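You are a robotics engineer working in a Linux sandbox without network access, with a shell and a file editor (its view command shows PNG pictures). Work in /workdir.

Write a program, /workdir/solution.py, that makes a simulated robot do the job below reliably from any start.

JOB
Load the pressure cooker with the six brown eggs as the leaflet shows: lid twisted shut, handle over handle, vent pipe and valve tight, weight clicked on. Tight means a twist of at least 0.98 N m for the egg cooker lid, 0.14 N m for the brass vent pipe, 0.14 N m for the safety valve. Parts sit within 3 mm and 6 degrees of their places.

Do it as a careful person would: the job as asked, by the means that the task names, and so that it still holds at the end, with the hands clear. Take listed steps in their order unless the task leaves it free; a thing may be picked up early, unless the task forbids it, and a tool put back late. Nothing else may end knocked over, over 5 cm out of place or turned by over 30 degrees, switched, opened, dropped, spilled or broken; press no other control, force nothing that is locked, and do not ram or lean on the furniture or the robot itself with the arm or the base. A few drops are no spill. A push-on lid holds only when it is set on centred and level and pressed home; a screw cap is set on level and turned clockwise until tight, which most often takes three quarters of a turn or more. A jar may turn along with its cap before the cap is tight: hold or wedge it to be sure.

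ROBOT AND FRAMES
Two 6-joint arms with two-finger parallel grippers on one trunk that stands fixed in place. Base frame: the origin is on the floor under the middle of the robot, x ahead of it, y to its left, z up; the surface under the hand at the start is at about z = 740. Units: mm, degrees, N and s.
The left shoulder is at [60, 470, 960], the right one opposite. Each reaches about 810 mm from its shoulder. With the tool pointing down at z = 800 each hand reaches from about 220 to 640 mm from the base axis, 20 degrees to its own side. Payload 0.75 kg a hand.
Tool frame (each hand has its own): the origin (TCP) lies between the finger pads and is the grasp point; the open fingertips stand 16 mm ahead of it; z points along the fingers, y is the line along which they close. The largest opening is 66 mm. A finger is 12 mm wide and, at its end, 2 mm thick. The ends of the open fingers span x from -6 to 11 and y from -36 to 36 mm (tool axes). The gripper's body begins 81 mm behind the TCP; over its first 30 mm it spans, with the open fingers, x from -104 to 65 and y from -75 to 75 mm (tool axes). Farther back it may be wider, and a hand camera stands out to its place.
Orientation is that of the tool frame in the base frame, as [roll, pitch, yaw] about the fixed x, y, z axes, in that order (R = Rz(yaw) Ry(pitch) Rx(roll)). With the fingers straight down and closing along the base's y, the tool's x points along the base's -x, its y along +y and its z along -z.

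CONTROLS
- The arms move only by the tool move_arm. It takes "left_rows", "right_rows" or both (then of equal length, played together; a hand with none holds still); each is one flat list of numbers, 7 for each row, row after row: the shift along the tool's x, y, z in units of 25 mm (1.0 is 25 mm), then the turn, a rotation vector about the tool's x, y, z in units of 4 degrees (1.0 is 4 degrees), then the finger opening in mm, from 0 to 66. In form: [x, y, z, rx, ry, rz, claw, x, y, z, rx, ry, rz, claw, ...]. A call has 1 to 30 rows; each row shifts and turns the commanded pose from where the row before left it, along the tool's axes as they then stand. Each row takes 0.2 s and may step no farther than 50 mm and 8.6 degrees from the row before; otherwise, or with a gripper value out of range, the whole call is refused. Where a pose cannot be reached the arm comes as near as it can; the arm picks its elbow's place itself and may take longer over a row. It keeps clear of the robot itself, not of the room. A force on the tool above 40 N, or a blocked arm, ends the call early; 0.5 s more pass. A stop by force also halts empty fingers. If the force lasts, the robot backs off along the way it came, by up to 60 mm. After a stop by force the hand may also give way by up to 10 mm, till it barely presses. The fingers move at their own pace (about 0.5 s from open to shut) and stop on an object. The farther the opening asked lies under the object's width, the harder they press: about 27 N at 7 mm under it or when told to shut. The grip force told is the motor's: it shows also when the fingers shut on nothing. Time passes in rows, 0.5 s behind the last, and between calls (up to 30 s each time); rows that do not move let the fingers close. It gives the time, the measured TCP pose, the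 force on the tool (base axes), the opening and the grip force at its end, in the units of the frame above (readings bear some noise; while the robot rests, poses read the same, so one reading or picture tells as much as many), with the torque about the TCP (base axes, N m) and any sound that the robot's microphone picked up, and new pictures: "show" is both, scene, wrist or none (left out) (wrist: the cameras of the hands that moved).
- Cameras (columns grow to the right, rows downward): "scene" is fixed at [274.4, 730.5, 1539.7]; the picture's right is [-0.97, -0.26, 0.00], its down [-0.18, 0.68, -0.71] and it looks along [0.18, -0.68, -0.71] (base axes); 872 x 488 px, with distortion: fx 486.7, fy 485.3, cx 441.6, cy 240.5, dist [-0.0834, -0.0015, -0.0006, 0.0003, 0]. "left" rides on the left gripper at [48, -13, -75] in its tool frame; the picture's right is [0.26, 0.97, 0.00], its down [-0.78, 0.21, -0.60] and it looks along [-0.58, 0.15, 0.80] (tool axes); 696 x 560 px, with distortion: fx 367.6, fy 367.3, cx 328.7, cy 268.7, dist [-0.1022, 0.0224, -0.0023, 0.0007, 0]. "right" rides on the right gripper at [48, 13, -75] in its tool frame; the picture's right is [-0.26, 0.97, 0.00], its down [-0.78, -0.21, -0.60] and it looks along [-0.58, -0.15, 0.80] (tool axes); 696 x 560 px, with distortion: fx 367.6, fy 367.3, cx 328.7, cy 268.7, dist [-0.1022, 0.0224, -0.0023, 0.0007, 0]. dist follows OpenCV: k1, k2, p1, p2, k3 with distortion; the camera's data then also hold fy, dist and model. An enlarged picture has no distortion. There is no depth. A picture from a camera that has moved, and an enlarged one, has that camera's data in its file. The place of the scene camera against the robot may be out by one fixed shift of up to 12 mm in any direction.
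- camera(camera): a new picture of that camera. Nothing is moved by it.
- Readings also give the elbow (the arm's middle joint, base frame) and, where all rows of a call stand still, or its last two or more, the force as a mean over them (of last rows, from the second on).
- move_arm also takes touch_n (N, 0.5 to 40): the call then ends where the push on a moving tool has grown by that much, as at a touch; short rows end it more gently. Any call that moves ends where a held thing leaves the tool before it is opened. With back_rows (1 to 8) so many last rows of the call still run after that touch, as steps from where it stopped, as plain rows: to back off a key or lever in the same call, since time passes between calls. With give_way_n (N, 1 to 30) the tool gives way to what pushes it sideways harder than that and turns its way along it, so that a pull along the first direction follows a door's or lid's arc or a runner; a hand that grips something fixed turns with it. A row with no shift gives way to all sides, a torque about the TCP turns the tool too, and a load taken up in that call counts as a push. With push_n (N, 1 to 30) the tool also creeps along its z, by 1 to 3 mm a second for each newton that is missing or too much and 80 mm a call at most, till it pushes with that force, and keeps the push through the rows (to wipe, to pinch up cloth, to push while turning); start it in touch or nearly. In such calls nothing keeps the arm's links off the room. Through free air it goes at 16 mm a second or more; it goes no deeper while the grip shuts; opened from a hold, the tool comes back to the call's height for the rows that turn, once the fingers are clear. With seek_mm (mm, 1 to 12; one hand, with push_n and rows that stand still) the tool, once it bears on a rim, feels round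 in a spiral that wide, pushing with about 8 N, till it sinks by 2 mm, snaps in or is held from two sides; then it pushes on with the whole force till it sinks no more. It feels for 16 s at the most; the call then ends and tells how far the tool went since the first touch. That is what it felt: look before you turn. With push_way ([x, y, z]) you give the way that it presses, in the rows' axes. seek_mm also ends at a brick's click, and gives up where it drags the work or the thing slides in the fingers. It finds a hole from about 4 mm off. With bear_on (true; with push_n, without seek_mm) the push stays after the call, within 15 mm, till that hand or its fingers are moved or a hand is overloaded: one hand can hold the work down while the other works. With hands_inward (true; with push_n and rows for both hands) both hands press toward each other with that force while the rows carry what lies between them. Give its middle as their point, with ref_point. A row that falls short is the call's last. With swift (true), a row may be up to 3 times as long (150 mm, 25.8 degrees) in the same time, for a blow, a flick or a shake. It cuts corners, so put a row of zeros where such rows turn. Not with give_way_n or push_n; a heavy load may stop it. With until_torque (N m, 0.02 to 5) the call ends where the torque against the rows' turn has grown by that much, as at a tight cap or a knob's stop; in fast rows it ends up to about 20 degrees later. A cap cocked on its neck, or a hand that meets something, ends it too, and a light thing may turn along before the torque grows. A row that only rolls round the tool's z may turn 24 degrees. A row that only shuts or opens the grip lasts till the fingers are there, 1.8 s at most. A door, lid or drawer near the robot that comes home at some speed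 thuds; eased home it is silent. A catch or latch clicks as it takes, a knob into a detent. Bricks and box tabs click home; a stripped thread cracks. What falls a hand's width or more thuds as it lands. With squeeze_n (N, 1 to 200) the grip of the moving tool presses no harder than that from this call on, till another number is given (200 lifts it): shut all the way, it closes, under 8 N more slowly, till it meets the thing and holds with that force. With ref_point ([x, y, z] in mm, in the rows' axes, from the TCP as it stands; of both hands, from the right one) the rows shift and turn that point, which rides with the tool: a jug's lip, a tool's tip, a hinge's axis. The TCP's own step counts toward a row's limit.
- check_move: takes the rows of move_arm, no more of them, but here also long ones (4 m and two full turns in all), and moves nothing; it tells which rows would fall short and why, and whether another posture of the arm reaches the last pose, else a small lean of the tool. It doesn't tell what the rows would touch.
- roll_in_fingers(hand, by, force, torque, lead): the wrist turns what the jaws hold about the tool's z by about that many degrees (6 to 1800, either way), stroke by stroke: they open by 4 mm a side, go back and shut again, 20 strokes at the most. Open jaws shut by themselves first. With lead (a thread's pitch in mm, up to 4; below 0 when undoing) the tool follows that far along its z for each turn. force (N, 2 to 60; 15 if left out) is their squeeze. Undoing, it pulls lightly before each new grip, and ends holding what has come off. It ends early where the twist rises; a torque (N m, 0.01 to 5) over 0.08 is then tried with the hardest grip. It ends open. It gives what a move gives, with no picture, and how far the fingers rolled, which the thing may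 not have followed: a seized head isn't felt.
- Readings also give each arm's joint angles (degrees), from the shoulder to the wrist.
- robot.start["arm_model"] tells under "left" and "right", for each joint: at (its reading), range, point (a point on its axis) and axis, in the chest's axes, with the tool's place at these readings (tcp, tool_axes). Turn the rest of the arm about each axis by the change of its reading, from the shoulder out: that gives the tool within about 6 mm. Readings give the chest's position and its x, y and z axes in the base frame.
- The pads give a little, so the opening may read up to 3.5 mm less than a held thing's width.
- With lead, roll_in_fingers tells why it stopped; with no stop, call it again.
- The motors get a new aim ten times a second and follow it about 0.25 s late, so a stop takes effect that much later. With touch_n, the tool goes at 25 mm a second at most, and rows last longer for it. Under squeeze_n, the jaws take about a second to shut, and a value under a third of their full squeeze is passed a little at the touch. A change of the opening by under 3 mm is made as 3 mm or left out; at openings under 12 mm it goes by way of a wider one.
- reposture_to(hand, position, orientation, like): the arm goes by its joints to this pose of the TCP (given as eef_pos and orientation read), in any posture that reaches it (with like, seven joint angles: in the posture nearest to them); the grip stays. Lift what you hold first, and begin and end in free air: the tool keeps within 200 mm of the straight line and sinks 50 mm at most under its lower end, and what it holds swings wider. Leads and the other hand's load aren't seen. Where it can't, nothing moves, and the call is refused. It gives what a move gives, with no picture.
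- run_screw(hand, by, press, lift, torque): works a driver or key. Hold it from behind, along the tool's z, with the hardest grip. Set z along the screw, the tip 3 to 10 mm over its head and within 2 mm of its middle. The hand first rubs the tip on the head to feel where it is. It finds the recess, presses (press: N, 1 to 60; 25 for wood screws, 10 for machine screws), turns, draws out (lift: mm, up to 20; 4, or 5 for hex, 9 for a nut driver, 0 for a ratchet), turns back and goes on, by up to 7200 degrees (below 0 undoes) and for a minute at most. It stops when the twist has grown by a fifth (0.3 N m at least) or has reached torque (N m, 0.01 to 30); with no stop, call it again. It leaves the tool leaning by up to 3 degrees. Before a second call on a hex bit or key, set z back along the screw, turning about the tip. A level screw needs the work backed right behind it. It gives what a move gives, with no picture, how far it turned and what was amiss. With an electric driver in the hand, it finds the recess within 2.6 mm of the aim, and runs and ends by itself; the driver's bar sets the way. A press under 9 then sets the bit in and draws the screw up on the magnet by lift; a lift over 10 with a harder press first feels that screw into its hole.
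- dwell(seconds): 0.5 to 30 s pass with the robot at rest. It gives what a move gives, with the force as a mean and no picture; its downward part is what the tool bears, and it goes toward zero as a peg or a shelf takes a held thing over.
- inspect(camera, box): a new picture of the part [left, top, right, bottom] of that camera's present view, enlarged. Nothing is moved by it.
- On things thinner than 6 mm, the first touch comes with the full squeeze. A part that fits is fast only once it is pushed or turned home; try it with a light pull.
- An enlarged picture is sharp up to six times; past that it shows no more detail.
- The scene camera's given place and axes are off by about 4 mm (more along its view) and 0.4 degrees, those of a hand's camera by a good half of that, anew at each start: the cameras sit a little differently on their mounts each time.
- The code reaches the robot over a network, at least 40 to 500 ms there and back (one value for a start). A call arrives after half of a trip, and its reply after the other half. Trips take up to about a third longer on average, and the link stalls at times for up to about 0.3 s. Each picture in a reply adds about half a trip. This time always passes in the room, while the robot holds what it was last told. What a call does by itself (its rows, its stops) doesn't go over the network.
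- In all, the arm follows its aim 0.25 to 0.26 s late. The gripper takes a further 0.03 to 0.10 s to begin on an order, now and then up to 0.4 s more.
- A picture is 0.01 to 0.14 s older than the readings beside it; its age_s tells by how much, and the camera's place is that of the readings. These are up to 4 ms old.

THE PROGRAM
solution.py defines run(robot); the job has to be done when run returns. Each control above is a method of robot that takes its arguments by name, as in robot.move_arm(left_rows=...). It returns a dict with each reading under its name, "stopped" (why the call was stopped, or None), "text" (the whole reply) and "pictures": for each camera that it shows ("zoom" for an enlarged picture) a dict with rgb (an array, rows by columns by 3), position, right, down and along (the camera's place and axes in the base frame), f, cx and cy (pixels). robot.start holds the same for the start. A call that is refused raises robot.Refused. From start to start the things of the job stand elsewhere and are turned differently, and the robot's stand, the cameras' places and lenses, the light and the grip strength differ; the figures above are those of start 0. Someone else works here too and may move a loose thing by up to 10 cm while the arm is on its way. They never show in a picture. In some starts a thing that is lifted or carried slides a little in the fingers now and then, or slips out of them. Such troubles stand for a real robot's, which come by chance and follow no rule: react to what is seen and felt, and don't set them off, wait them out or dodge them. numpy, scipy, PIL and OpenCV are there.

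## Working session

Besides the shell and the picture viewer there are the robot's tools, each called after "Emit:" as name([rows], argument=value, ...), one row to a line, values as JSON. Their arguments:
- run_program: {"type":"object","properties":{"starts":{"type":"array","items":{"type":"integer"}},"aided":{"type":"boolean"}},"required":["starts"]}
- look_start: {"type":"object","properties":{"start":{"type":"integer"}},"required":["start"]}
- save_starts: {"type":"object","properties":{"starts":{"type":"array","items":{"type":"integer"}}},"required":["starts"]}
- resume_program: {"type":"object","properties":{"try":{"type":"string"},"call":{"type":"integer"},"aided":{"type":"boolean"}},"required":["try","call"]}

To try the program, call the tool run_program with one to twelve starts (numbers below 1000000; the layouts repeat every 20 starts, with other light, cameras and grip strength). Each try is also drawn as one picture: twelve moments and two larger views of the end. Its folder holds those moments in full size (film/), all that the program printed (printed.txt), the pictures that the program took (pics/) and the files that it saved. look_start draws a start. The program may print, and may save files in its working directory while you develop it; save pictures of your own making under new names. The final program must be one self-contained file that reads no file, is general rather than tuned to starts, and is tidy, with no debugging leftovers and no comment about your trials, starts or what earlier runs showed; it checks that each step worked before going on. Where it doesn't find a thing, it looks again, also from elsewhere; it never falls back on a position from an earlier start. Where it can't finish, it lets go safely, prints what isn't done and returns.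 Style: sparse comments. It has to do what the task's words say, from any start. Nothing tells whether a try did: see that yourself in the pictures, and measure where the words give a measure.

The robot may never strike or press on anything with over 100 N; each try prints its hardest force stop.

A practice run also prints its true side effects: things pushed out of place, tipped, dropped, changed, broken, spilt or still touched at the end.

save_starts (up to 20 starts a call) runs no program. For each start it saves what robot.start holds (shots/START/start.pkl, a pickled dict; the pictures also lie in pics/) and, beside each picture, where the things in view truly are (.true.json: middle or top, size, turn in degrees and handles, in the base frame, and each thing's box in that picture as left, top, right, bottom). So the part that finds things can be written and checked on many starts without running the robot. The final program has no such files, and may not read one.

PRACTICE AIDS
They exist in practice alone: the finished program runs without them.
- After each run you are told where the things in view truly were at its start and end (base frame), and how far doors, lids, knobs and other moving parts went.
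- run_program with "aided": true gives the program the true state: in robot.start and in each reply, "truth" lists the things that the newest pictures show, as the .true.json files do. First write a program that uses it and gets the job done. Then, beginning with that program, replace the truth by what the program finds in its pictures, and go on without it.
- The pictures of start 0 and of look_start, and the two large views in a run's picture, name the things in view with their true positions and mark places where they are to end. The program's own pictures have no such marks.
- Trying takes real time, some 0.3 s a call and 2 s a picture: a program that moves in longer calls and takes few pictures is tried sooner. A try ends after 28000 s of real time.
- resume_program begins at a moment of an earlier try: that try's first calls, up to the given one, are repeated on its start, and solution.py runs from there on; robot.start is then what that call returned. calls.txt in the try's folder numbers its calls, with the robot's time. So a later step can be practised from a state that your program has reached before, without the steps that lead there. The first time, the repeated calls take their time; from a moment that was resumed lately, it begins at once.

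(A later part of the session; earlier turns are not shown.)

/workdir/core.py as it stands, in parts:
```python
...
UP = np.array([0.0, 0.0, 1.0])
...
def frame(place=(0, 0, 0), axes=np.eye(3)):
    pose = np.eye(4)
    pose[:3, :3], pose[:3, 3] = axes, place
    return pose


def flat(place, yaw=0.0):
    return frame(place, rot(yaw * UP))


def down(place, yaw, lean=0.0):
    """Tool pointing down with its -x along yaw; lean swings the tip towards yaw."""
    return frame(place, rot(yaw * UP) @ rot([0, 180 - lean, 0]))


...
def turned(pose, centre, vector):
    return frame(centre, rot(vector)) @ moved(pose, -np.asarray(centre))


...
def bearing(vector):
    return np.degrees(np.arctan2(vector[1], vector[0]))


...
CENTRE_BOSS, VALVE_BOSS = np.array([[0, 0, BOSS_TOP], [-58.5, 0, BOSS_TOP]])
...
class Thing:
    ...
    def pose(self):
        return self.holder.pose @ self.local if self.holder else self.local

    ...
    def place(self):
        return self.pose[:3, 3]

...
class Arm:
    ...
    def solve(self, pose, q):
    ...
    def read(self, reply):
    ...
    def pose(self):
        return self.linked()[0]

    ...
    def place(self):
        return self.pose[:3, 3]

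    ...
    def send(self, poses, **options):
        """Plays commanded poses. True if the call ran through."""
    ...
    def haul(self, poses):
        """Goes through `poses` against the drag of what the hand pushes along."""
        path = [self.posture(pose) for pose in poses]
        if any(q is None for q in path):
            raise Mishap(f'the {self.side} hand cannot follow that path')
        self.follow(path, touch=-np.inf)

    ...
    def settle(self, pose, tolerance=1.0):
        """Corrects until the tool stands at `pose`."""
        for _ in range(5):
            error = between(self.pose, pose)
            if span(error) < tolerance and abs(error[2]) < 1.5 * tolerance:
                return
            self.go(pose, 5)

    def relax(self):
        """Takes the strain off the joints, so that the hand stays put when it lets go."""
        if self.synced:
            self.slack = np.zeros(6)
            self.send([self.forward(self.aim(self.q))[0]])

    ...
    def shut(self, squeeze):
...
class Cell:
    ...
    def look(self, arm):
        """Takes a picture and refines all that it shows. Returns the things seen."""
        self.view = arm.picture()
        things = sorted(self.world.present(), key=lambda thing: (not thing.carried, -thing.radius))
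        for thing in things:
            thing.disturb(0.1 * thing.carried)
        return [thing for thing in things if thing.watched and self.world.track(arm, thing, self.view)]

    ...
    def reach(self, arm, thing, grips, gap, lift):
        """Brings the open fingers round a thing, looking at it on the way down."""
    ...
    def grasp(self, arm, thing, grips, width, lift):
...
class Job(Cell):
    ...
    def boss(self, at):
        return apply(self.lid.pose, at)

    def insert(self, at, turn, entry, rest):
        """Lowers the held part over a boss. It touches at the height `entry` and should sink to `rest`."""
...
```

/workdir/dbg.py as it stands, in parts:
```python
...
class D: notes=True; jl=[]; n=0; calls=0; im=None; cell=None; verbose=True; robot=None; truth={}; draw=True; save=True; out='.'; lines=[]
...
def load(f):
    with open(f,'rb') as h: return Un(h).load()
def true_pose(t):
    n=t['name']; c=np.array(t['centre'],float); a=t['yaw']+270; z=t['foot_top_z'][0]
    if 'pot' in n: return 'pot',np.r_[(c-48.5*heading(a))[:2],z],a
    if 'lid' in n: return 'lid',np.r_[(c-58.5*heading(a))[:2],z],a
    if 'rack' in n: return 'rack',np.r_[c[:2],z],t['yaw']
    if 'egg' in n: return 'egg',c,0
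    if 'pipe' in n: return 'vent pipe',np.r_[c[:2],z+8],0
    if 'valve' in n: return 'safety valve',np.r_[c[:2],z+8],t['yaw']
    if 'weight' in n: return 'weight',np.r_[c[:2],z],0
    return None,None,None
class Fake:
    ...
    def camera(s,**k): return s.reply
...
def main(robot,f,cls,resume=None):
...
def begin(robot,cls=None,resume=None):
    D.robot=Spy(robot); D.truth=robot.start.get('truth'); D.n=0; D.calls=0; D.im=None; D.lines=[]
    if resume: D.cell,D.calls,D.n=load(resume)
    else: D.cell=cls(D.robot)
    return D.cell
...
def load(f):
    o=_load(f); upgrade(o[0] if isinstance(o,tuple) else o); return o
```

View /workdir/pics/m.png

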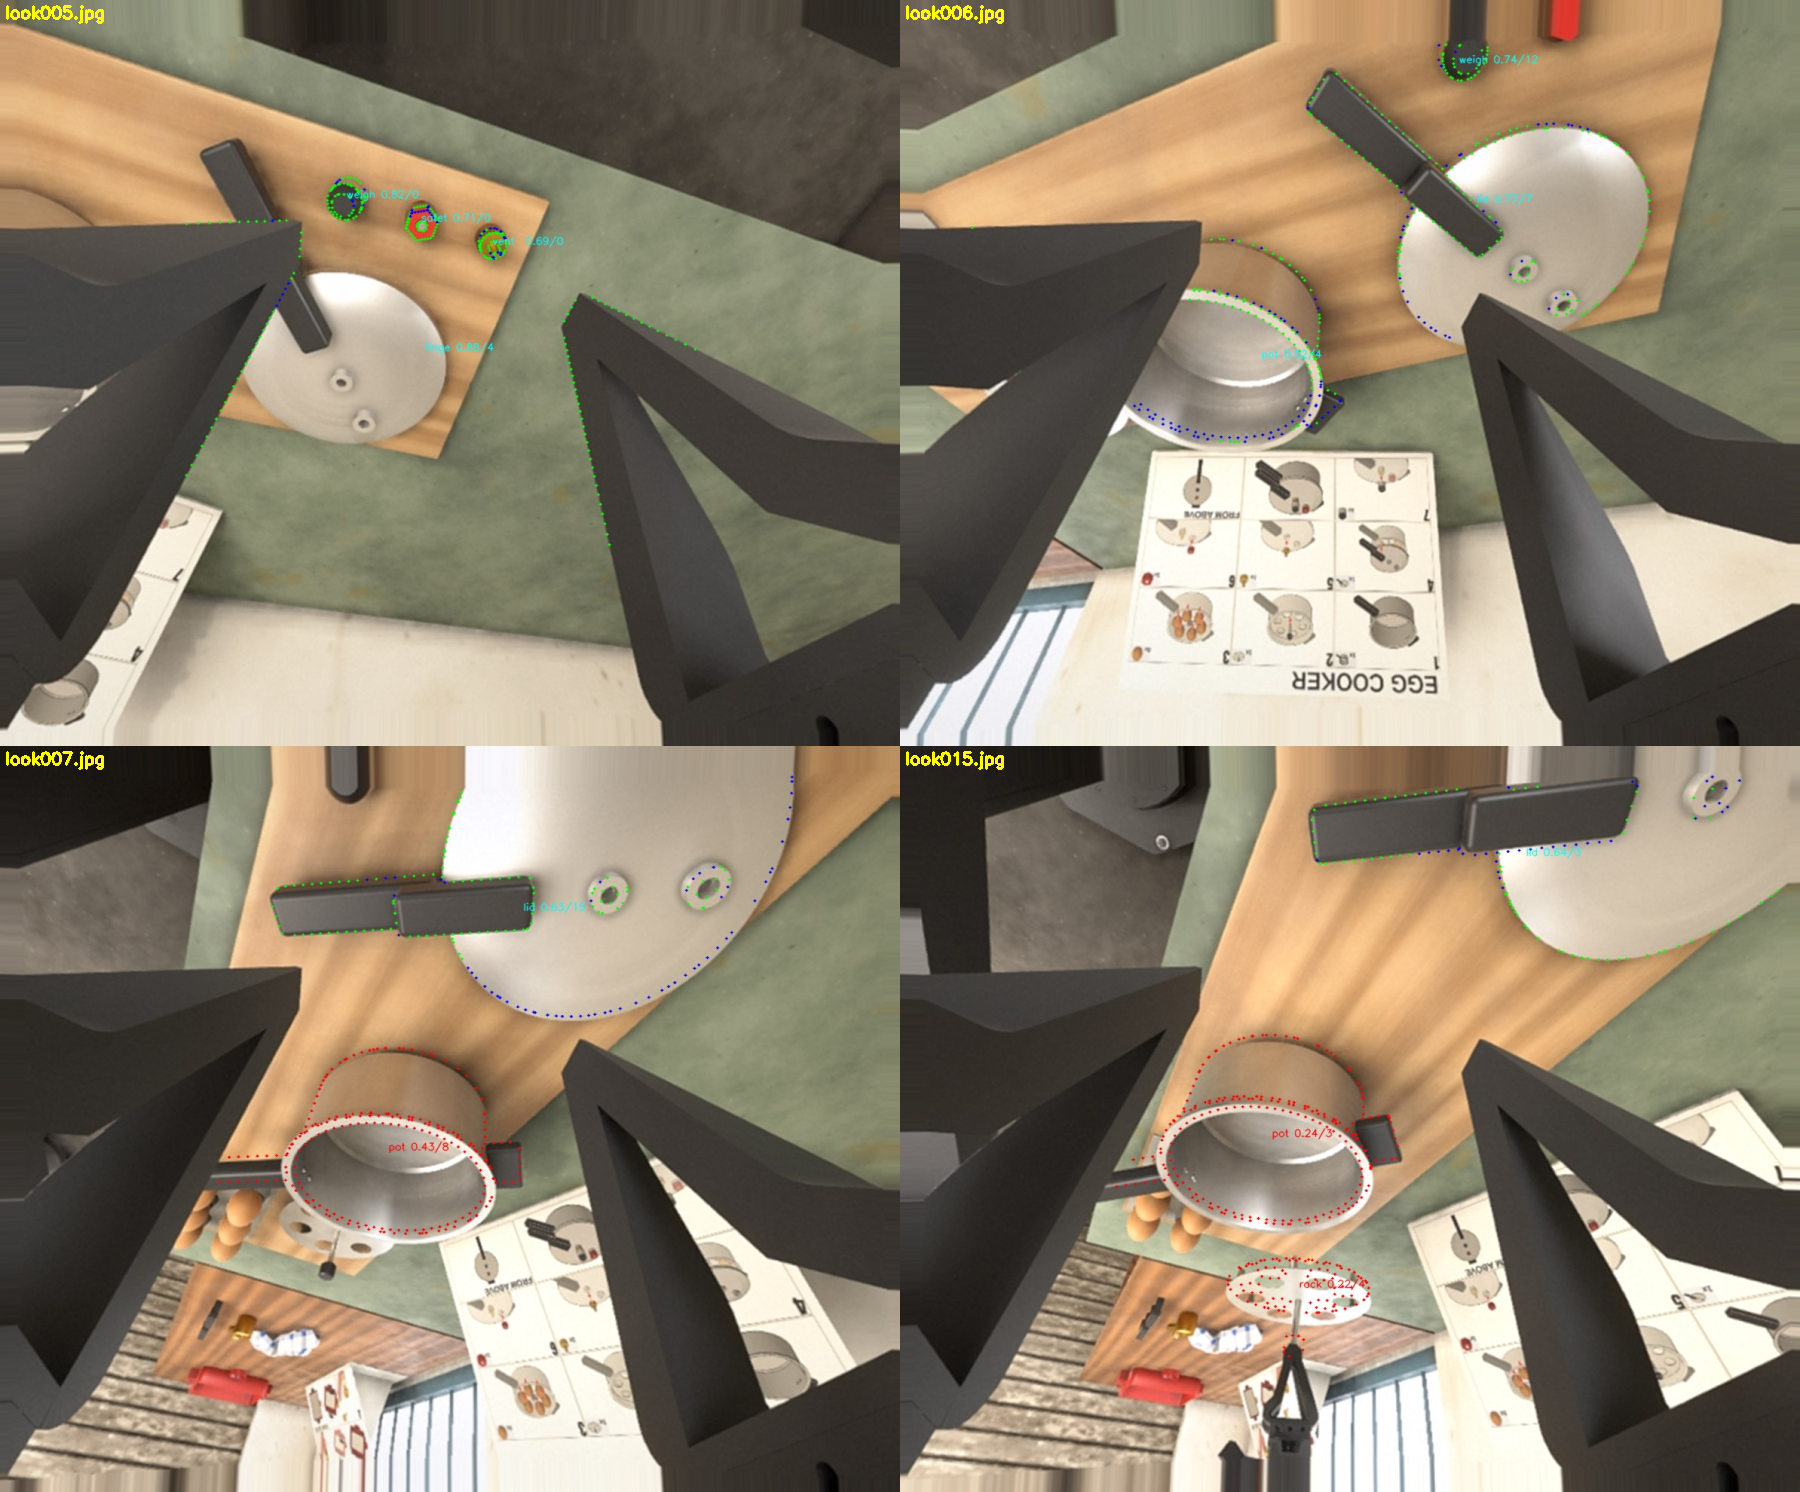

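```bash
cd /workdir/runs; for d in 032_start27 034_start29 034_start30 036_start31 036_start32 036_start33 036_start35; do echo == $d; awk '/checkpoint 08/,/checkpoint 10/' $d/log.txt | grep -E "NOTE (set down|released|ready|turning|turned|tight).*(lid|pot) est| r n2[0-9] .*supp|squeeze_n.: 20|Again|heard" | sed -E 's/ est .*\| true/ true/' | cut -c1-200; done
```

```text
== 032_start27
   [336] r fingers 0 {'squeeze_n': 200} gap 29.8 force 32.6 at [ 300.6 -223.3  826.3]
   [348] l fingers 0 {'squeeze_n': 200} gap 27.5 force 33.4 at [494.6 233.  802.5]
   [354] r n20 at [ 490.8 -294.7  826.9] lag [-0.7 -1.5 -0.1 -0.4 -0.3  0.4] F [-9.7 -3.2 -0.3] M [0.13, -0.17, -0.13] gap 29.8 supp -3.1
   [355] r n21 at [ 473.5 -101.1  826.6] lag [-9.8 12.5  0.1  0.5 -0.   1.2] F [ -9.3 -13.6   0.8] M [0.17, -0.25, 0.01] gap 29.8 supp -2.0
   NOTE set down: lid true [450.9  77.9 842. ] yaw 287 tilt 0 z [842.0, 897.0] 
   NOTE released [-0.8  1.1 89.7] 27.3: lid true [450.9  77.9 842. ] yaw 287 tilt 0 z [842.0, 897.0] 
   NOTE released: pot true [450.4  78.8 752. ] yaw 260 tilt 0 z [752.0, 852.0] 
   [402] l fingers 0 {'squeeze_n': 200} gap 59.8 force 33.1 at [472.7 198.  847.2]
   NOTE ready: lid true [450.9  77.9 842. ] yaw 287 tilt 0 z [842.0, 897.0] 
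   [415] r n24 at [421.3 -72.  880.8] lag [-12.9   9.1  -4.   -0.3   1.2   1.2] F [12.8  7.  -3.3] M [0.03, 0.02, 0.12] gap 44.5 supp -6.1
   NOTE turning: lid true [445.1  77.1 842. ] yaw 263 tilt 0 z [842.0, 896.0] 
   NOTE turning: pot true [445.1  77.4 752. ] yaw 258 tilt 0 z [752.0, 852.0] 
   NOTE turned: lid true [445.1  77.1 842. ] yaw 263 tilt 0 z [842.0, 896.0] 
   NOTE turned: pot true [445.1  77.4 752. ] yaw 258 tilt 0 z [752.0, 852.0] 
   [451] r fingers 0 {'squeeze_n': 20} gap 46.4 force 19.3 at [420.7 -55.2 844.5]
   [454] r fingers 0 {'squeeze_n': 20} gap 46.4 force 18.6 at [420.4 -55.3 844.5]
   NOTE tight 3.2: lid true [445.2  76.8 842. ] yaw 261 tilt 0 z [842.0, 896.0] 
   NOTE tight: pot true [445.9  76.3 752. ] yaw 257 tilt 0 z [752.0, 852.0] 
== 034_start29
   [336] r fingers 0 {'squeeze_n': 200} gap 29.7 force 31.9 at [ 321.  -239.9  827.4]
   [348] l fingers 0 {'squeeze_n': 200} gap 27.6 force 31.9 at [491.  235.1 802.4]
   [355] r n21 at [ 478.  -100.9  827.4] lag [-11.4  11.4  -0.    0.9   0.1   1. ] F [-10.5 -14.2   2.8] M [0.17, -0.1, 0.1] gap 29.7 supp 0.0
   NOTE set down: lid true [443.9  71.2 837. ] yaw 286 tilt 2 z [837.0, 903.0] 
   NOTE released [-3.   2.1 89.8] 25.5: lid true [443.9  73.2 842. ] yaw 286 tilt 0 z [842.0, 897.0] 
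   NOTE released: pot true [444.4  73.8 752. ] yaw 260 tilt 0 z [752.0, 852.0] 
Again: the lid does not sit on the pot
   [405] l fingers 0 {'squeeze_n': 200} gap 27.6 force 31.8 at [459.5  13.9 900.9]
   NOTE set down: lid true [440.8  77.8 842. ] yaw 284 tilt 0 z [842.0, 897.0] 
   NOTE released [-0.3  2.8 86.6] 25.0: lid true [440.8  77.8 842. ] yaw 284 tilt 0 z [842.0, 897.0] 
   NOTE released: pot true [440.4  77.8 752. ] yaw 260 tilt 0 z [752.0, 852.0] 
Again: the lid does not sit on the pot
   [452] l fingers 0 {'squeeze_n': 200} gap 27.6 force 32.2 at [454.8  14.8 890.8]
   NOTE set down: lid true [440.8  77.  842. ] yaw 283 tilt 0 z [842.0, 897.0] 
   NOTE released [ 1.2  2.2 87. ] 24.2: lid true [440.8  77.  843. ] yaw 283 tilt 0 z [843.0, 897.0] 
   NOTE released: pot true [441.3  76.6 752. ] yaw 259 tilt 0 z [752.0, 852.0] 
   [501] l fingers 0 {'squeeze_n': 200} gap 59.8 force 32.6 at [458.2 198.  846.5]
   NOTE ready: lid true [440.8  77.  843. ] yaw 283 tilt 0 z [843.0, 897.0] 
   [513] r n24 at [411.3 -74.7 874.5] lag [-11.6   9.9   1.7   0.3   1.    1. ] F [12.9  9.5 -2.3] M [-0.08, -0.02, 0.21] gap 44.4 supp -5.3
   NOTE turning: lid true [437.1  76.2 842. ] yaw 264 tilt 0 z [842.0, 896.0] 
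   NOTE turning: pot true [437.1  76.4 752. ] yaw 258 tilt 0 z [752.0, 852.0] 
   NOTE turned: lid true [436.1  76.2 842. ] yaw 264 tilt 0 z [842.0, 896.0] 
   NOTE turned: pot true [437.1  76.4 752. ] yaw 258 tilt 0 z [752.0, 852.0] 
   [537] r fingers 0 {'squeeze_n': 20} gap 36.8 force 18.9 at [408.9 -56.7 845.9]
   [540] r fingers 0 {'squeeze_n': 20} gap 36.0 force 19.5 at [408.7 -56.4 846.1]
   NOTE tight -0.9599999999999994: lid true [438.2  76.4 842. ] yaw 259 tilt 0 z [842.0, 896.0] 
   NOTE tight: pot true [438.3  76.6 752. ] yaw 259 tilt 0 z [752.0, 852.0] 
== 034_start30
   [458] r fingers 0 {'squeeze_n': 200} gap 29.9 force 32.5 at [ 320.  -242.4  828.5]
   [470] l fingers 0 {'squeeze_n': 200} gap 27.7 force 32.2 at [499.4 234.7 803.4]
   [477] r n21 at [ 471.  -100.6  828.2] lag [-12.4  13.3   0.6   0.6   0.1   1.5] F [-10.7 -14.1   3.6] M [0.13, -0.29, 0.07] gap 29.9 supp 0.6
   NOTE set down: lid true [432.9  85.5 842. ] yaw 285 tilt 0 z [842.0, 897.0] 
   NOTE released [-0.1  0.7 90.2] 25.3: lid true [432.9  85.5 842. ] yaw 285 tilt 0 z [842.0, 897.0] 
   NOTE released: pot true [433.3  85.6 752. ] yaw 259 tilt 0 z [752.0, 852.0] 
   [529] l fingers 0 {'squeeze_n': 200} gap 59.8 force 32.8 at [458.7 204.4 846.3]
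   NOTE ready: lid true [432.9  85.5 842. ] yaw 285 tilt 0 z [842.0, 897.0] 
   [542] r n24 at [403.7 -67.  880.4] lag [-11.1   8.6  -0.4   0.2   0.7   1. ] F [12.9  9.2 -2.5] M [-0.02, 0.11, 0.16] gap 44.6 supp -5.5
   NOTE turning: lid true [430.2  84.8 842. ] yaw 261 tilt 0 z [842.0, 896.0] 
   NOTE turning: pot true [430.3  85.6 752. ] yaw 259 tilt 0 z [752.0, 852.0] 
   NOTE turned: lid true [430.2  84.8 842. ] yaw 261 tilt 0 z [842.0, 896.0] 
   NOTE turned: pot true [429.3  85.6 752. ] yaw 259 tilt 0 z [752.0, 852.0] 
   [566] r fingers 0 {'squeeze_n': 20} gap 41.8 force 19.6 at [408.1 -50.9 844.3]
   [569] r fingers 0 {'squeeze_n': 20} gap 41.8 force 19.3 at [408.  -50.9 844.3]
   NOTE tight 1.3599999999999994: lid true [430.2  84.6 842. ] yaw 260 tilt 0 z [842.0, 896.0] 
   NOTE tight: pot true [429.3  84.6 752. ] yaw 259 tilt 0 z [752.0, 852.0] 
== 036_start31
   [335] r fingers 0 {'squeeze_n': 200} gap 29.9 force 28.5 at [ 323.4 -249.6  827.6]
   [347] l fingers 0 {'squeeze_n': 200} gap 27.5 force 29.6 at [492.6 227.4 804.3]
   [353] r n20 at [ 516.4 -300.2  827.5] lag [ 1.9 -2.   0.6 -0.4 -0.4 -0.4] F [-11.7  -3.7   0.7] M [0.12, -0.32, 0.03] gap 29.9 supp -2.4
   [354] r n21 at [ 476.3 -112.8  827.9] lag [-11.5  13.    0.4   0.7   0.3   1. ] F [ -8.7 -12.8   1.8] M [0.03, -0.05, 0.09] gap 29.9 supp -1.3
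   NOTE set down: lid true [431.9  71.9 842. ] yaw 287 tilt 0 z [842.0, 897.0] 
   NOTE released [-0.3  0.6 90.8] 25.4: lid true [431.9  71.9 842. ] yaw 287 tilt 0 z [842.0, 897.0] 
   NOTE released: pot true [431.6  71.9 752. ] yaw 261 tilt 0 z [752.0, 852.0] 
   [399] l fingers 0 {'squeeze_n': 200} gap 59.8 force 28.5 at [446.  185.1 843.7]
   NOTE ready: lid true [431.9  71.9 842. ] yaw 287 tilt 0 z [842.0, 897.0] 
   [412] r n24 at [399.3 -85.4 881.9] lag [-13.    7.8  -2.3  -0.1   1.2   1. ] F [12.6  9.  -1.7] M [-0.05, 0.09, 0.19] gap 44.5 supp -4.8
   NOTE turning: lid true [429.1  71.2 842. ] yaw 264 tilt 0 z [842.0, 896.0] 
   NOTE turning: pot true [428.4  70.8 752. ] yaw 260 tilt 0 z [752.0, 852.0] 
   NOTE turned: lid true [429.1  71.2 842. ] yaw 264 tilt 0 z [842.0, 896.0] 
   NOTE turned: pot true [428.4  70.8 752. ] yaw 260 tilt 0 z [752.0, 852.0] 
   [435] r fingers 0 {'squeeze_n': 20} gap 41.5 force 17.3 at [398.4 -66.4 847. ]
   [438] r fingers 0 {'squeeze_n': 20} gap 41.1 force 16.2 at [397.3 -66.9 847.3]
   NOTE tight 1.0800000000000012: lid true [429.2  70.8 842. ] yaw 261 tilt 0 z [842.0, 896.0] 
   NOTE tight: pot true [428.4  70.8 752. ] yaw 260 tilt 0 z [752.0, 852.0] 
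== 036_start32
   [336] r fingers 0 {'squeeze_n': 200} gap 29.8 force 32.8 at [ 309.3 -232.8  827.5]
   [348] l fingers 0 {'squeeze_n': 200} gap 27.5 force 33.0 at [495.8 233.9 805. ]
   [355] r n21 at [ 468.6 -102.9  828. ] lag [-11.3  11.8  -0.1   0.3   0.    1.1] F [ -7.3 -13.    3. ] M [0.25, -0.06, 0.07] gap 29.8 supp 0.5
   NOTE set down: lid true [434.9  78.5 842. ] yaw 285 tilt 0 z [842.0, 897.0] 
   NOTE released [-0.4  1.3 90.1] 24.9: lid true [434.9  78.5 843. ] yaw 285 tilt 0 z [843.0, 897.0] 
   NOTE released: pot true [435.3  77.6 752. ] yaw 259 tilt 0 z [752.0, 852.0] 
   [401] l fingers 0 {'squeeze_n': 200} gap 59.8 force 33.5 at [455.1 198.1 842.5]
   NOTE ready: lid true [433.9  78.5 843. ] yaw 285 tilt 0 z [843.0, 897.0] 
   [413] r n24 at [404.9 -73.4 878.7] lag [-13.    9.3   0.4   0.2   0.7   0.9] F [13.   8.  -4.4] M [0.03, 0.12, 0.17] gap 44.5 supp -6.8
   NOTE turning: lid true [429.1  76.1 842. ] yaw 263 tilt 0 z [842.0, 896.0] 
   NOTE turning: pot true [429.1  76.4 752. ] yaw 258 tilt 0 z [752.0, 852.0] 
   NOTE turned: lid true [429.1  76.1 842. ] yaw 263 tilt 0 z [842.0, 896.0] 
   NOTE turned: pot true [429.1  76.4 752. ] yaw 258 tilt 0 z [752.0, 852.0] 
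   [436] r fingers 0 {'squeeze_n': 20} gap 40.8 force 19.2 at [403.5 -57.6 845.5]
   [439] r fingers 0 {'squeeze_n': 20} gap 40.6 force 19.3 at [403.4 -57.6 845.5]
   NOTE tight 0.8800000000000011: lid true [429.2  76.6 842. ] yaw 260 tilt 0 z [842.0, 896.0] 
   NOTE tight: pot true [430.1  76.4 752. ] yaw 258 tilt 0 z [752.0, 852.0] 
== 036_start33
   [391] r fingers 0 {'squeeze_n': 200} gap 29.9 force 32.5 at [ 306.  -215.8  827.2]
   [403] l fingers 0 {'squeeze_n': 200} gap 27.6 force 32.9 at [489.4 233.9 804.8]
   [409] r n21 at [ 499.8 -282.6  827.2] lag [ 5.  -4.4  0.3  0.1 -0.6 -0.9] F [-12.4  -3.    5.2] M [-0.02, -0.3, 0.25] gap 29.9 supp 2.5
   [411] r n20 at [ 469.6 -103.   827.4] lag [-10.1  10.1   0.2   1.   -0.    1.5] F [ -7.7 -12.    1.4] M [0.12, -0.2, 0.0] gap 29.9 supp -1.3
   NOTE set down: lid true [429.9  66.2 842. ] yaw 286 tilt 0 z [842.0, 897.0] 
   NOTE released [-0.9 -0.1 89.9] 26.0: lid true [429.9  67.2 842. ] yaw 286 tilt 0 z [842.0, 897.0] 
   NOTE released: pot true [429.4  66.8 752. ] yaw 260 tilt 0 z [752.0, 852.0] 
   [460] l fingers 0 {'squeeze_n': 200} gap 59.8 force 32.7 at [445.4 187.  843.8]
   NOTE ready: lid true [429.9  66.2 842. ] yaw 286 tilt 0 z [842.0, 897.0] 
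   [472] r n24 at [385.8 -76.7 880.5] lag [-1.6  3.5 -0.7 -0.1  0.3 -0.1] F [ 8.6  8.8 -1.5] M [-0.11, 0.02, 0.1] gap 43.7 supp -4.2
   NOTE turning: lid true [430.2  67.  843. ] yaw 257 tilt 0 z [843.0, 897.0] 
   NOTE turning: pot true [429.4  66.8 752. ] yaw 260 tilt 0 z [752.0, 852.0] 
   NOTE turned: lid true [430.2  67.  842. ] yaw 257 tilt 0 z [842.0, 897.0] 
   NOTE turned: pot true [429.4  66.8 752. ] yaw 260 tilt 0 z [752.0, 852.0] 
   [495] r fingers 0 {'squeeze_n': 20} gap 30.6 force 16.9 at [395.3 -65.5 846.9]
   [498] r fingers 0 {'squeeze_n': 20} gap 29.9 force 17.2 at [395.2 -65.2 847. ]
   NOTE tight -3.4: lid true [430.1  66.5 842. ] yaw 255 tilt 0 z [842.0, 897.0] 
   NOTE tight: pot true [429.4  66.8 752. ] yaw 260 tilt 0 z [752.0, 852.0] 
== 036_start35
   [337] r fingers 0 {'squeeze_n': 200} gap 29.8 force 30.0 at [ 313.  -242.9  826.6]
   [349] l fingers 0 {'squeeze_n': 200} gap 27.5 force 30.1 at [500.6 227.8 804.1]
   [356] r n22 at [ 472.9 -107.2  826.6] lag [-13.4  11.6   0.3   0.5   0.2   1. ] F [ -8.5 -12.7   2.2] M [0.06, -0.45, 0.13] gap 29.8 supp -0.7
   NOTE set down: lid true [436.9  79.2 842. ] yaw 286 tilt 0 z [842.0, 897.0] 
   NOTE released [-0.3  0.1 90.4] 25.2: lid true [436.9  79.2 842. ] yaw 286 tilt 0 z [842.0, 897.0] 
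   NOTE released: pot true [436.6  78.9 752. ] yaw 261 tilt 0 z [752.0, 852.0] 
   [401] l fingers 0 {'squeeze_n': 200} gap 59.8 force 30.3 at [460.2 192.5 844.1]
   NOTE ready: lid true [436.9  79.2 843. ] yaw 286 tilt 0 z [843.0, 897.0] 
   [413] r n24 at [407.4 -77.6 880. ] lag [-10.2   8.5  -2.6  -0.6   1.1   0.7] F [14.1  8.8 -2.7] M [0.0, 0.08, 0.2] gap 44.6 supp -5.7
   NOTE turning: lid true [431.1  77.1 842. ] yaw 263 tilt 0 z [842.0, 896.0] 
   NOTE turning: pot true [431.3  76.6 752. ] yaw 259 tilt 0 z [752.0, 852.0] 
   NOTE turned: lid true [431.1  77.1 842. ] yaw 263 tilt 0 z [842.0, 896.0] 
   NOTE turned: pot true [430.3  76.6 752. ] yaw 259 tilt 0 z [752.0, 852.0] 
   [437] r fingers 0 {'squeeze_n': 20} gap 41.3 force 17.3 at [408.5 -64.  845.1]
   [440] r fingers 0 {'squeeze_n': 20} gap 41.1 force 17.0 at [408.3 -64.1 845.2]
   NOTE tight 1.0400000000000005: lid true [431.2  76.8 842. ] yaw 261 tilt 0 z [842.0, 896.0] 
   NOTE tight: pot true [430.4  76.8 752. ] yaw 260 tilt 0 z [752.0, 852.0] 
```

```bash
cd /workdir; python3 - <<'E'
import re
s=open('dbg.py').read()
s=s.replace("""    if resume: D.cell,D.calls,D.n=load(resume)
""","""    if resume and 'look' in resume: D.cell=load(resume)[0]; D.n=int(resume[-7:-4])
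    elif resume: D.cell,D.calls,D.n=load(resume)
""")
s=s.replace("""    if 'pipe' in n: return 'vent pipe',np.r_[c[:2],z+8],0""","""    if 'pipe' in n: return 'vent pipe',np.r_[c[:2],z+8],t['yaw']""")
open('dbg.py','w').write(s)
E
cat > solution.py <<'E'
import sys; sys.path.insert(0,'/workdir')
from dbg import *
def job(c):
    arm,part,at=c.left,c.pipe,CENTRE_BOSS
    c.look(arm)
    tips=[*part.place[:2],c.boss(at)[2]+2.5]
    arm.settle(down(tips,bearing(-arm.pose[:3,0]))@frame([-0.5,0,-17.5]))
    arm.relax(); arm.shut(200)
    q0=arm.q[5]
    def step(a,rate=2):
        n=int(abs(a)/rate+.999)
        poses=[arm.command@flat([0,0,0],a*(k+1)/n) for k in range(n)]
        arm.send(poses+[poses[-1]]*4)
        r=D.robot.camera(camera='scene'); T={true_pose(t)[0]:true_pose(t) for t in r['truth']}
        cmd=arm.solve(arm.command,arm.q)
        print(f'STEP {a} turned {q0-arm.q[5]:.1f} lag {arm.q[5]-cmd[5]:.2f} M {-arm.moment@arm.reading[:3,2]:.3f} F {arm.force} gap {arm.gap} at {arm.place} pipe {T["vent pipe"][1:]} lid {T["lid"][1:]} {arm.reply["text"].partition("heard:")[2][:30]}')
    step(100,5); step(50,4)
    for k in range(24): step(3)
    for k in range(6): step(-1)
    for k in range(6): step(-3)
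    for k in range(10): step(3)
def run(robot): main(robot,job,Job,'/workdir/runs/036_start31/look087.pkl')
E
```

```text
(no output)
```

Emit:
resume_program(try="036_start31", call=513, aided=true)

```text
start 31: the program ran to its end; ended at 718 s after 101 calls; force stops 0; side effects: pc pipe is still touched; picture: runs/037_start31/film.png
truly, at the start (base frame, mm): egg rack middle [570.0, -275.0, 797.0], turned -90.0 degrees; brown egg middle [433.0, -270.0, 785.0], turned -90.0 degrees; brown egg middle [433.0, -335.0, 785.0], turned -90.0 degrees; brown egg middle [433.0, -400.0, 785.0], turned -90.0 degrees; brown egg middle [371.0, -270.0, 785.0], turned -90.0 degrees; brown egg middle [371.0, -335.0, 785.0], turned -90.0 degrees; brown egg middle [371.0, -400.0, 785.0], turned -90.0 degrees; egg cooker lid middle [502.0, 236.0, 779.0], turned -55.0 degrees; brass vent pipe middle [380.0, 370.0, 777.0], turned -90.0 degrees; safety valve middle [380.0, 305.0, 768.0], turned -90.0 degrees; whistle weight middle [380.0, 240.0, 770.0], turned -90.0 degrees; egg cooker pot middle [508.0, -51.0, 802.0], turned -50.0 degrees; cooker parts board middle [500.0, -20.0, 754.0], turned -90.0 degrees
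truly, at the end (base frame, mm): egg cooker lid middle [419.0, 14.0, 869.0], turned -9.0 degrees; brass vent pipe middle [428.0, 72.0, 893.0], turned -17.0 degrees; safety valve middle [380.0, 305.0, 768.0], turned -90.0 degrees; whistle weight middle [380.0, 240.0, 770.0], turned -90.0 degrees; egg cooker pot middle [419.0, 24.0, 802.0], turned -10.0 degrees; cooker parts board middle [500.0, -20.0, 754.0], turned -90.0 degrees
calls 101 looks 88 cpu 2 wall 342
```

```bash
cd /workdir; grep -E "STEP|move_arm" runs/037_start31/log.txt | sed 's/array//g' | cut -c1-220
```

```text
STEP 100 turned 100.0 lag -0.35 M 0.078 F [ 0.6 -1.6 -0.5] gap 22.4 at [420.8  68.2 900.3] pipe (([428.,  72., 880.]), 64.0) lid (([428.1,  71.9, 842. ]), 262.0) 
STEP 50 turned 150.0 lag -0.32 M 0.097 F [-1.1  0.7 -0.1] gap 22.4 at [420.9  68.5 900.2] pipe (([428.,  72., 880.]), 14.0) lid (([428.1,  71.9, 842. ]), 262.0) 
STEP 3 turned 152.7 lag -0.08 M 0.092 F [ 2.9 -3.1 -0.1] gap 22.4 at [420.9  68.4 900.2] pipe (([428.,  72., 880.]), 11.0) lid (([428.1,  71.9, 842. ]), 262.0) 
STEP 3 turned 155.8 lag -0.21 M 0.114 F [ 3.3 -2.6 -0.6] gap 22.4 at [420.9  68.4 900.2] pipe (([428.,  72., 880.]), 8.0) lid (([428.1,  71.9, 842. ]), 262.0) 
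STEP 3 turned 158.7 lag -0.09 M 0.163 F [ 2.3 -2.9  0.1] gap 22.4 at [420.9  68.5 900.2] pipe (([428.,  72., 880.]), 5.0) lid (([428.1,  71.9, 842. ]), 262.0) 
STEP 3 turned 161.6 lag 0.01 M 0.171 F [ 2.5 -3.8  0.3] gap 22.4 at [421.   68.7 900.1] pipe (([428.,  72., 880.]), 2.0) lid (([428.1,  71.9, 842. ]), 262.0) 
STEP 3 turned 164.5 lag 0.12 M 0.212 F [ 2.8 -3.7 -0.7] gap 22.4 at [421.   68.7 900.1] pipe (([428.,  72., 880.]), 0.0) lid (([428.1,  71.9, 842. ]), 262.0) 
STEP 3 turned 167.8 lag -0.12 M 0.178 F [ 1.8 -0.7 -0.1] gap 22.4 at [421.   68.7 900.2] pipe (([428.,  72., 880.]), -2.0) lid (([428.1,  71.9, 842. ]), 262.0) 
STEP 3 turned 170.7 lag -0.08 M 0.096 F [-5.4  6.1 -0.7] gap 22.1 at [420.9  68.8 900.3] pipe (([428.,  72., 880.]), -2.0) lid (([428.1,  71.9, 842. ]), 262.0) 
STEP 3 turned 173.9 lag -0.28 M 0.132 F [ 2.3 -3.   0.1] gap 22.1 at [421.   68.7 900.3] pipe (([428.,  72., 880.]), -2.0) lid (([428.1,  71.9, 842. ]), 262.0) 
STEP 3 turned 176.4 lag 0.23 M 0.232 F [ 2.4 -2.8  0.4] gap 22.1 at [421.1  68.5 900.3] pipe (([428.,  72., 880.]), -3.0) lid (([428.1,  71.9, 842. ]), 262.0) 
STEP 3 turned 179.7 lag -0.09 M 0.240 F [ 1.1 -1.5  0.3] gap 22.1 at [421.   68.7 900.3] pipe (([428.,  72., 880.]), -5.0) lid (([428.1,  71.9, 842. ]), 262.0) 
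STEP 3 turned 182.7 lag -0.09 M 0.283 F [ 1.8 -3.   0.6] gap 22.1 at [421.   68.6 900.3] pipe (([428.,  72., 880.]), -8.0) lid (([428.1,  71.9, 842. ]), 262.0) 
STEP 3 turned 185.4 lag 0.19 M 0.286 F [ 1.8 -2.7  0.3] gap 22.1 at [421.   68.7 900.3] pipe (([428.,  72., 880.]), -10.0) lid (([427.1,  71.9, 842. ]), 262.0) 
STEP 3 turned 188.0 lag 0.61 M 0.324 F [-2.2  1.8 -0.2] gap 22.1 at [421.   68.8 900.3] pipe (([428.,  72., 880.]), -12.0) lid (([428.2,  71.8, 842. ]), 261.0) 
STEP 3 turned 191.4 lag 0.19 M 0.314 F [ 0.9 -1.9  0. ] gap 22.1 at [421.   68.8 900.3] pipe (([428.,  72., 880.]), -15.0) lid (([428.2,  71.8, 842. ]), 261.0) 
STEP 3 turned 194.5 lag 0.16 M 0.372 F [ 1.5 -1.9 -0.3] gap 22.1 at [421.1  68.7 900.3] pipe (([428.,  72., 880.]), -17.0) lid (([428.2,  71.8, 842. ]), 261.0) 
STEP 3 turned 197.1 lag 0.48 M 0.463 F [ 2.3 -2.7 -0.2] gap 22.4 at [421.1  68.7 900.3] pipe (([428.,  72., 880.]), -18.0) lid (([428.2,  71.8, 842. ]), 261.0) 
STEP 3 turned 200.2 lag 0.41 M 0.374 F [-2.5  2.7 -1.1] gap 22.4 at [421.1  69.1 900.3] pipe (([428.,  72., 880.]), -18.0) lid (([428.2,  71.8, 842. ]), 261.0) 
STEP 3 turned 203.5 lag 0.15 M 0.327 F [-2.5  1.2  0.4] gap 22.4 at [421.3  69.2 900.4] pipe (([428.,  72., 880.]), -18.0) lid (([428.2,  71.8, 842. ]), 261.0) 
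STEP 3 turned 206.6 lag 0.07 M 0.285 F [-2.5  3.2  0.7] gap 22.4 at [421.4  69.1 900.4] pipe (([428.,  72., 880.]), -18.0) lid (([428.2,  71.8, 842. ]), 261.0) 
STEP 3 turned 209.5 lag 0.13 M 0.256 F [-3.1  3.1  0. ] gap 22.4 at [421.4  69.1 900.5] pipe (([428.,  72., 880.]), -18.0) lid (([428.2,  71.8, 842. ]), 261.0) 
STEP 3 turned 212.6 lag 0.04 M 0.219 F [-2.   1.6  0.2] gap 22.4 at [421.4  69.1 900.5] pipe (([428.,  72., 880.]), -18.0) lid (([428.2,  71.8, 842. ]), 261.0) 
STEP 3 turned 215.6 lag 0.05 M 0.183 F [-1.9  2.1  0.1] gap 22.1 at [421.4  69.  900.5] pipe (([428.,  72., 880.]), -18.0) lid (([428.2,  71.8, 842. ]), 261.0) 
STEP 3 turned 218.8 lag -0.15 M 0.169 F [-1.7  2.2  0.4] gap 22.4 at [421.5  69.  900.6] pipe (([428.,  72., 880.]), -18.0) lid (([428.2,  71.8, 842. ]), 261.0) 
STEP 3 turned 221.6 lag 0.06 M 0.224 F [ 2.7 -3.6 -0.3] gap 22.1 at [421.5  68.9 900.6] pipe (([428.,  72., 880.]), -18.0) lid (([428.2,  71.8, 842. ]), 261.0) 
STEP -1 turned 221.5 lag -0.88 M -0.032 F [ 0.  -0.5  0.8] gap 22.1 at [421.4  68.9 900.6] pipe (([428.,  72., 880.]), -18.0) lid (([428.2,  71.8, 842. ]), 261.0) 
STEP -1 turned 221.1 lag -1.48 M -0.293 F [ 5.6 -4.  -0.1] gap 22.1 at [421.5  68.8 900.6] pipe (([428.,  72., 880.]), -17.0) lid (([428.2,  71.8, 842. ]), 261.0) 
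STEP -1 turned 220.0 lag -1.37 M -0.297 F [-6.7  7.7  0.3] gap 22.1 at [421.2  68.9 900.7] pipe (([428.,  72., 880.]), -17.0) lid (([428.2,  71.8, 842. ]), 261.0) 
STEP -1 turned 218.9 lag -1.27 M -0.333 F [ 5.6 -5.3  1.6] gap 22.1 at [421.4  68.8 900.6] pipe (([428.,  72., 880.]), -16.0) lid (([428.2,  71.8, 842. ]), 261.0) 
STEP -1 turned 218.0 lag -1.37 M -0.312 F [ 5.7 -4.8  1. ] gap 22.1 at [421.4  68.8 900.6] pipe (([428.,  72., 880.]), -15.0) lid (([428.2,  71.8, 842. ]), 261.0) 
STEP -1 turned 217.4 lag -1.76 M -0.328 F [-2.5  3.7 -0.3] gap 22.1 at [421.3  68.8 900.6] pipe (([428.,  72., 880.]), -15.0) lid (([428.2,  71.8, 842. ]), 261.0) 
STEP -3 turned 214.1 lag -1.47 M -0.331 F [ 2.7 -2.1  0.7] gap 22.1 at [421.3  68.8 900.6] pipe (([428.,  72., 880.]), -12.0) lid (([428.2,  71.8, 842. ]), 261.0) 
STEP -3 turned 210.9 lag -1.27 M -0.282 F [ 3.7 -1.7 -0.4] gap 22.1 at [421.3  68.8 900.6] pipe (([428.,  72., 880.]), -8.0) lid (([428.2,  71.8, 842. ]), 261.0) 
STEP -3 turned 207.8 lag -1.18 M -0.276 F [-2.4  2.6  0.3] gap 22.1 at [421.2  68.9 900.7] pipe (([428.,  72., 880.]), -5.0) lid (([428.2,  71.8, 842. ]), 261.0) 
STEP -3 turned 204.7 lag -1.06 M -0.195 F [ 4.7 -5.4  1.5] gap 22.1 at [421.2  68.9 900.7] pipe (([428.,  72., 880.]), -2.0) lid (([427.1,  71.9, 842. ]), 262.0) 
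STEP -3 turned 201.7 lag -1.08 M -0.210 F [ 5.5 -5.3  1.8] gap 22.1 at [421.2  68.9 900.7] pipe (([428.,  72., 880.]), 1.0) lid (([427.1,  71.9, 842. ]), 262.0) 
STEP -3 turned 198.5 lag -0.86 M -0.184 F [ 2.3 -1.  -0.6] gap 22.1 at [421.1  68.9 900.7] pipe (([428.,  72., 880.]), 4.0) lid (([427.1,  71.9, 842. ]), 262.0) 
STEP 3 turned 200.8 lag -0.17 M 0.157 F [-2.2  1.4  0. ] gap 22.1 at [421.1  68.9 900.7] pipe (([428.,  72., 880.]), 2.0) lid (([427.1,  71.9, 842. ]), 262.0) 
STEP 3 turned 203.5 lag 0.09 M 0.167 F [-1.5  2.9 -0.3] gap 22.1 at [421.1  68.9 900.7] pipe (([428.,  72., 880.]), 0.0) lid (([427.1,  71.9, 842. ]), 262.0) 
STEP 3 turned 206.8 lag -0.19 M 0.267 F [-1.8  2.4 -1.4] gap 22.1 at [421.1  68.8 900.7] pipe (([428.,  72., 880.]), -3.0) lid (([427.1,  71.9, 842. ]), 262.0) 
STEP 3 turned 209.5 lag 0.12 M 0.308 F [-1.8  1.6  0.3] gap 22.1 at [421.1  68.8 900.7] pipe (([428.,  72., 880.]), -5.0) lid (([427.1,  71.9, 842. ]), 262.0) 
STEP 3 turned 212.5 lag 0.13 M 0.253 F [ 2.6 -3.3 -0.2] gap 22.1 at [421.2  68.8 900.7] pipe (([428.,  72., 880.]), -8.0) lid (([427.1,  71.9, 842. ]), 262.0) 
STEP 3 turned 215.6 lag -0.00 M 0.324 F [ 3.4 -2.9  0.7] gap 22.1 at [421.2  68.7 900.7] pipe (([428.,  72., 880.]), -10.0) lid (([427.1,  71.9, 842. ]), 262.0) 
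STEP 3 turned 218.4 lag 0.20 M 0.285 F [ 2.8 -2.   0.8] gap 22.1 at [421.2  68.7 900.7] pipe (([428.,  72., 880.]), -13.0) lid (([427.1,  71.9, 842. ]), 262.0) 
STEP 3 turned 221.5 lag 0.10 M 0.296 F [ 2.1 -2.6 -0.3] gap 22.1 at [421.2  68.7 900.7] pipe (([428.,  72., 880.]), -15.0) lid (([427.1,  71.9, 842. ]), 262.0) 
STEP 3 turned 224.3 lag 0.28 M 0.372 F [ 1.9 -3.   0.4] gap 22.1 at [421.2  68.8 900.7] pipe (([428.,  72., 880.]), -17.0) lid (([428.2,  71.8, 842. ]), 261.0) 
STEP 3 turned 227.5 lag 0.10 M 0.385 F [ 1.6 -3.  -0.2] gap 22.1 at [421.4  69.  900.7] pipe (([428.,  72., 880.]), -17.0) lid (([428.2,  71.8, 842. ]), 261.0) 
```

```bash
cd /workdir
cat > solution.py <<'E'
import sys; sys.path.insert(0,'/workdir')
from dbg import *
def T(tag,arm):
    r=D.robot.camera(camera='scene'); t={true_pose(t)[0]:t for t in r['truth']}
    l,p=t['lid'],t.get('pot')
    print('STEP',tag,'lid',l['centre'],l['yaw'],l['tilt'],l['foot_top_z'],'pot',p and (p['centre'],p['yaw'],p['tilt'],p['foot_top_z']),'lag',arm.lag[:3],'F',arm.force,'left F',D.cell.left.force,D.cell.left.moment.round(2).tolist())
def job(c):
    arm, lid, pot = c.right, c.lid, c.pot
    ears = [down([-117, 0, 79], 0, lean) @ frame([-3, 0, -13]) for lean in (25, 35)]
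    c.grasp(c.left, pot, ears, 59, 45)
    c.reach(arm, lid, [down([c.LEVER, 0, 36], 180, lean) for lean in (0, 12, 24)], 44, 45)
    start, centre = arm.pose, pot.place
    at=[0]
    def to(a):
        n=int(abs(a-at[0])/1.33)+1
        arm.haul([turned(start, centre, -x * UP) for x in np.linspace(at[0], a, n+1)[1:]]); at[0]=a
        T(f'{a}',arm)
    T('ready',arm)
    print(D.robot.camera(camera='scene')['truth'])
    to(32); to(40); to(48); to(20); to(-5); to(10); to(20); to(32)
def run(robot): main(robot,job,Job,'/workdir/runs/036_start33/ck_09.pkl')
E
```

```text
(no output)
```

Emit:
resume_program(try="036_start33", call=448, aided=true)

```text
start 33: the program ran to its end; ended at 648 s after 41 calls; force stops 0; side effects: pc pot is still touched; pc lid is still touched; picture: runs/038_start33/film.png
truly, at the start (base frame, mm): egg rack middle [570.0, -275.0, 797.0], turned -90.0 degrees; brown egg middle [433.0, -270.0, 785.0], turned -90.0 degrees; brown egg middle [433.0, -335.0, 785.0], turned -90.0 degrees; brown egg middle [433.0, -400.0, 785.0], turned -90.0 degrees; brown egg middle [371.0, -270.0, 785.0], turned -90.0 degrees; brown egg middle [371.0, -335.0, 785.0], turned -90.0 degrees; brown egg middle [371.0, -400.0, 785.0], turned -90.0 degrees; egg cooker lid middle [502.0, 236.0, 779.0], turned -55.0 degrees; brass vent pipe middle [380.0, 370.0, 777.0], turned -90.0 degrees; safety valve middle [380.0, 305.0, 768.0], turned -90.0 degrees; whistle weight middle [380.0, 240.0, 770.0], turned -90.0 degrees; egg cooker pot middle [508.0, -51.0, 802.0], turned -50.0 degrees; cooker parts board middle [500.0, -20.0, 754.0], turned -90.0 degrees
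truly, at the end (base frame, mm): egg cooker lid middle [417.0, 10.0, 870.0], turned -12.0 degrees; brass vent pipe middle [380.0, 370.0, 777.0], turned -90.0 degrees; safety valve middle [380.0, 305.0, 768.0], turned -90.0 degrees; egg cooker pot middle [421.0, 19.0, 802.0], turned -10.0 degrees; cooker parts board middle [500.0, -20.0, 754.0], turned -90.0 degrees
calls 489 looks 83 cpu 3 wall 192
```

```bash
cd /workdir; grep -E "STEP|move_arm|^\[" runs/038_start33/log.txt | cut -c1-900
```

```text
STEP ready lid [446.0, 11.0, 870.0] 16.0 0 [842.0, 897.0] pot ([421.0, 19.0, 802.0], -10.0, 0, [752.0, 852.0]) lag [-1.2  0.6 -1.1] F [0.6 0.3 2.9] left F [ 0.9 -0.3  4.6] [-0.12, 0.11, -0.06]
[{'name': 'egg cooker lid', 'centre': [446.0, 11.0, 870.0], 'size': [216.0, 333.0, 54.0], 'yaw': 16.0, 'tilt': 0, 'foot_top_z': [842.0, 897.0]}, {'name': 'cooker parts board', 'centre': [500.0, -20.0, 754.0], 'size': [860.0, 330.0, 28.0], 'yaw': -90.0, 'tilt': 0, 'foot_top_z': [740.0, 768.0]}, {'name': 'egg cooker pot', 'centre': [421.0, 19.0, 802.0], 'size': [204.0, 353.0, 100.0], 'yaw': -10.0, 'tilt': 0, 'foot_top_z': [752.0, 852.0]}, {'name': 'cooker leaflet', 'centre': [846.0, -130.0, 873.0], 'size': [420.0, 193.0, 265.0], 'yaw': -92.0, 'tilt': 0, 'foot_top_z': [740.0, 1005.0]}]
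STEP 32 lid [417.0, 10.0, 870.0] -12.0 0 [843.0, 897.0] pot ([421.0, 19.0, 802.0], -10.0, 0, [752.0, 852.0]) lag [-1.4  2.3  0.8] F [ 7.8  8.7 -1.6] left F [0.9 0.4 3.9] [-0.06, 0.08, -0.06]
STEP 40 lid [409.0, 12.0, 870.0] -20.0 0 [842.0, 897.0] pot ([421.0, 19.0, 802.0], -10.0, 0, [752.0, 852.0]) lag [-0.9  1.  -0.4] F [ 7.3  7.4 -1.2] left F [0.2 0.2 4.2] [-0.14, 0.1, -0.11]
STEP 48 lid [402.0, 16.0, 870.0] -28.0 0 [843.0, 897.0] pot ([421.0, 19.0, 802.0], -10.0, 0, [752.0, 852.0]) lag [-1.2  1.7  0.5] F [ 6.4  7.5 -1. ] left F [1.3 0.2 3.9] [-0.14, 0.04, -0.03]
STEP 20 lid [424.0, 9.0, 870.0] -6.0 0 [843.0, 897.0] pot ([421.0, 19.0, 802.0], -10.0, 0, [752.0, 852.0]) lag [ 1.  -1.5 -0. ] F [-6.9 -5.4  0.5] left F [ 0.8 -0.2  3.6] [-0.11, 0.02, -0.07]
STEP -5 lid [450.0, 12.0, 870.0] 19.0 0 [842.0, 897.0] pot ([421.0, 19.0, 802.0], -10.0, 0, [752.0, 852.0]) lag [-0.7 -3.4  0.1] F [-12.2  -9.1  -1.1] left F [0.3 0.8 4.5] [-0.04, -0.07, -0.02]
STEP 10 lid [439.0, 9.0, 870.0] 9.0 0 [842.0, 897.0] pot ([421.0, 19.0, 802.0], -10.0, 0, [752.0, 852.0]) lag [-1.4 -0.6  0.7] F [10.8  9.3 -1.3] left F [ 0.2 -0.4  4.2] [-0.07, 0.02, -0.05]
STEP 20 lid [429.0, 9.0, 870.0] 0.0 0 [843.0, 897.0] pot ([421.0, 19.0, 802.0], -10.0, 0, [752.0, 852.0]) lag [-2.3 -0.6 -0.2] F [ 9.8  8.1 -1.4] left F [1.7 0.3 4.1] [-0.13, 0.02, -0.05]
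STEP 32 lid [417.0, 10.0, 870.0] -12.0 0 [843.0, 897.0] pot ([421.0, 19.0, 802.0], -10.0, 0, [752.0, 852.0]) lag [-2.5 -0.4 -0.7] F [8.4 7.6 0. ] left F [1.3 1.  5.1] [-0.14, 0.01, -0.02]
```

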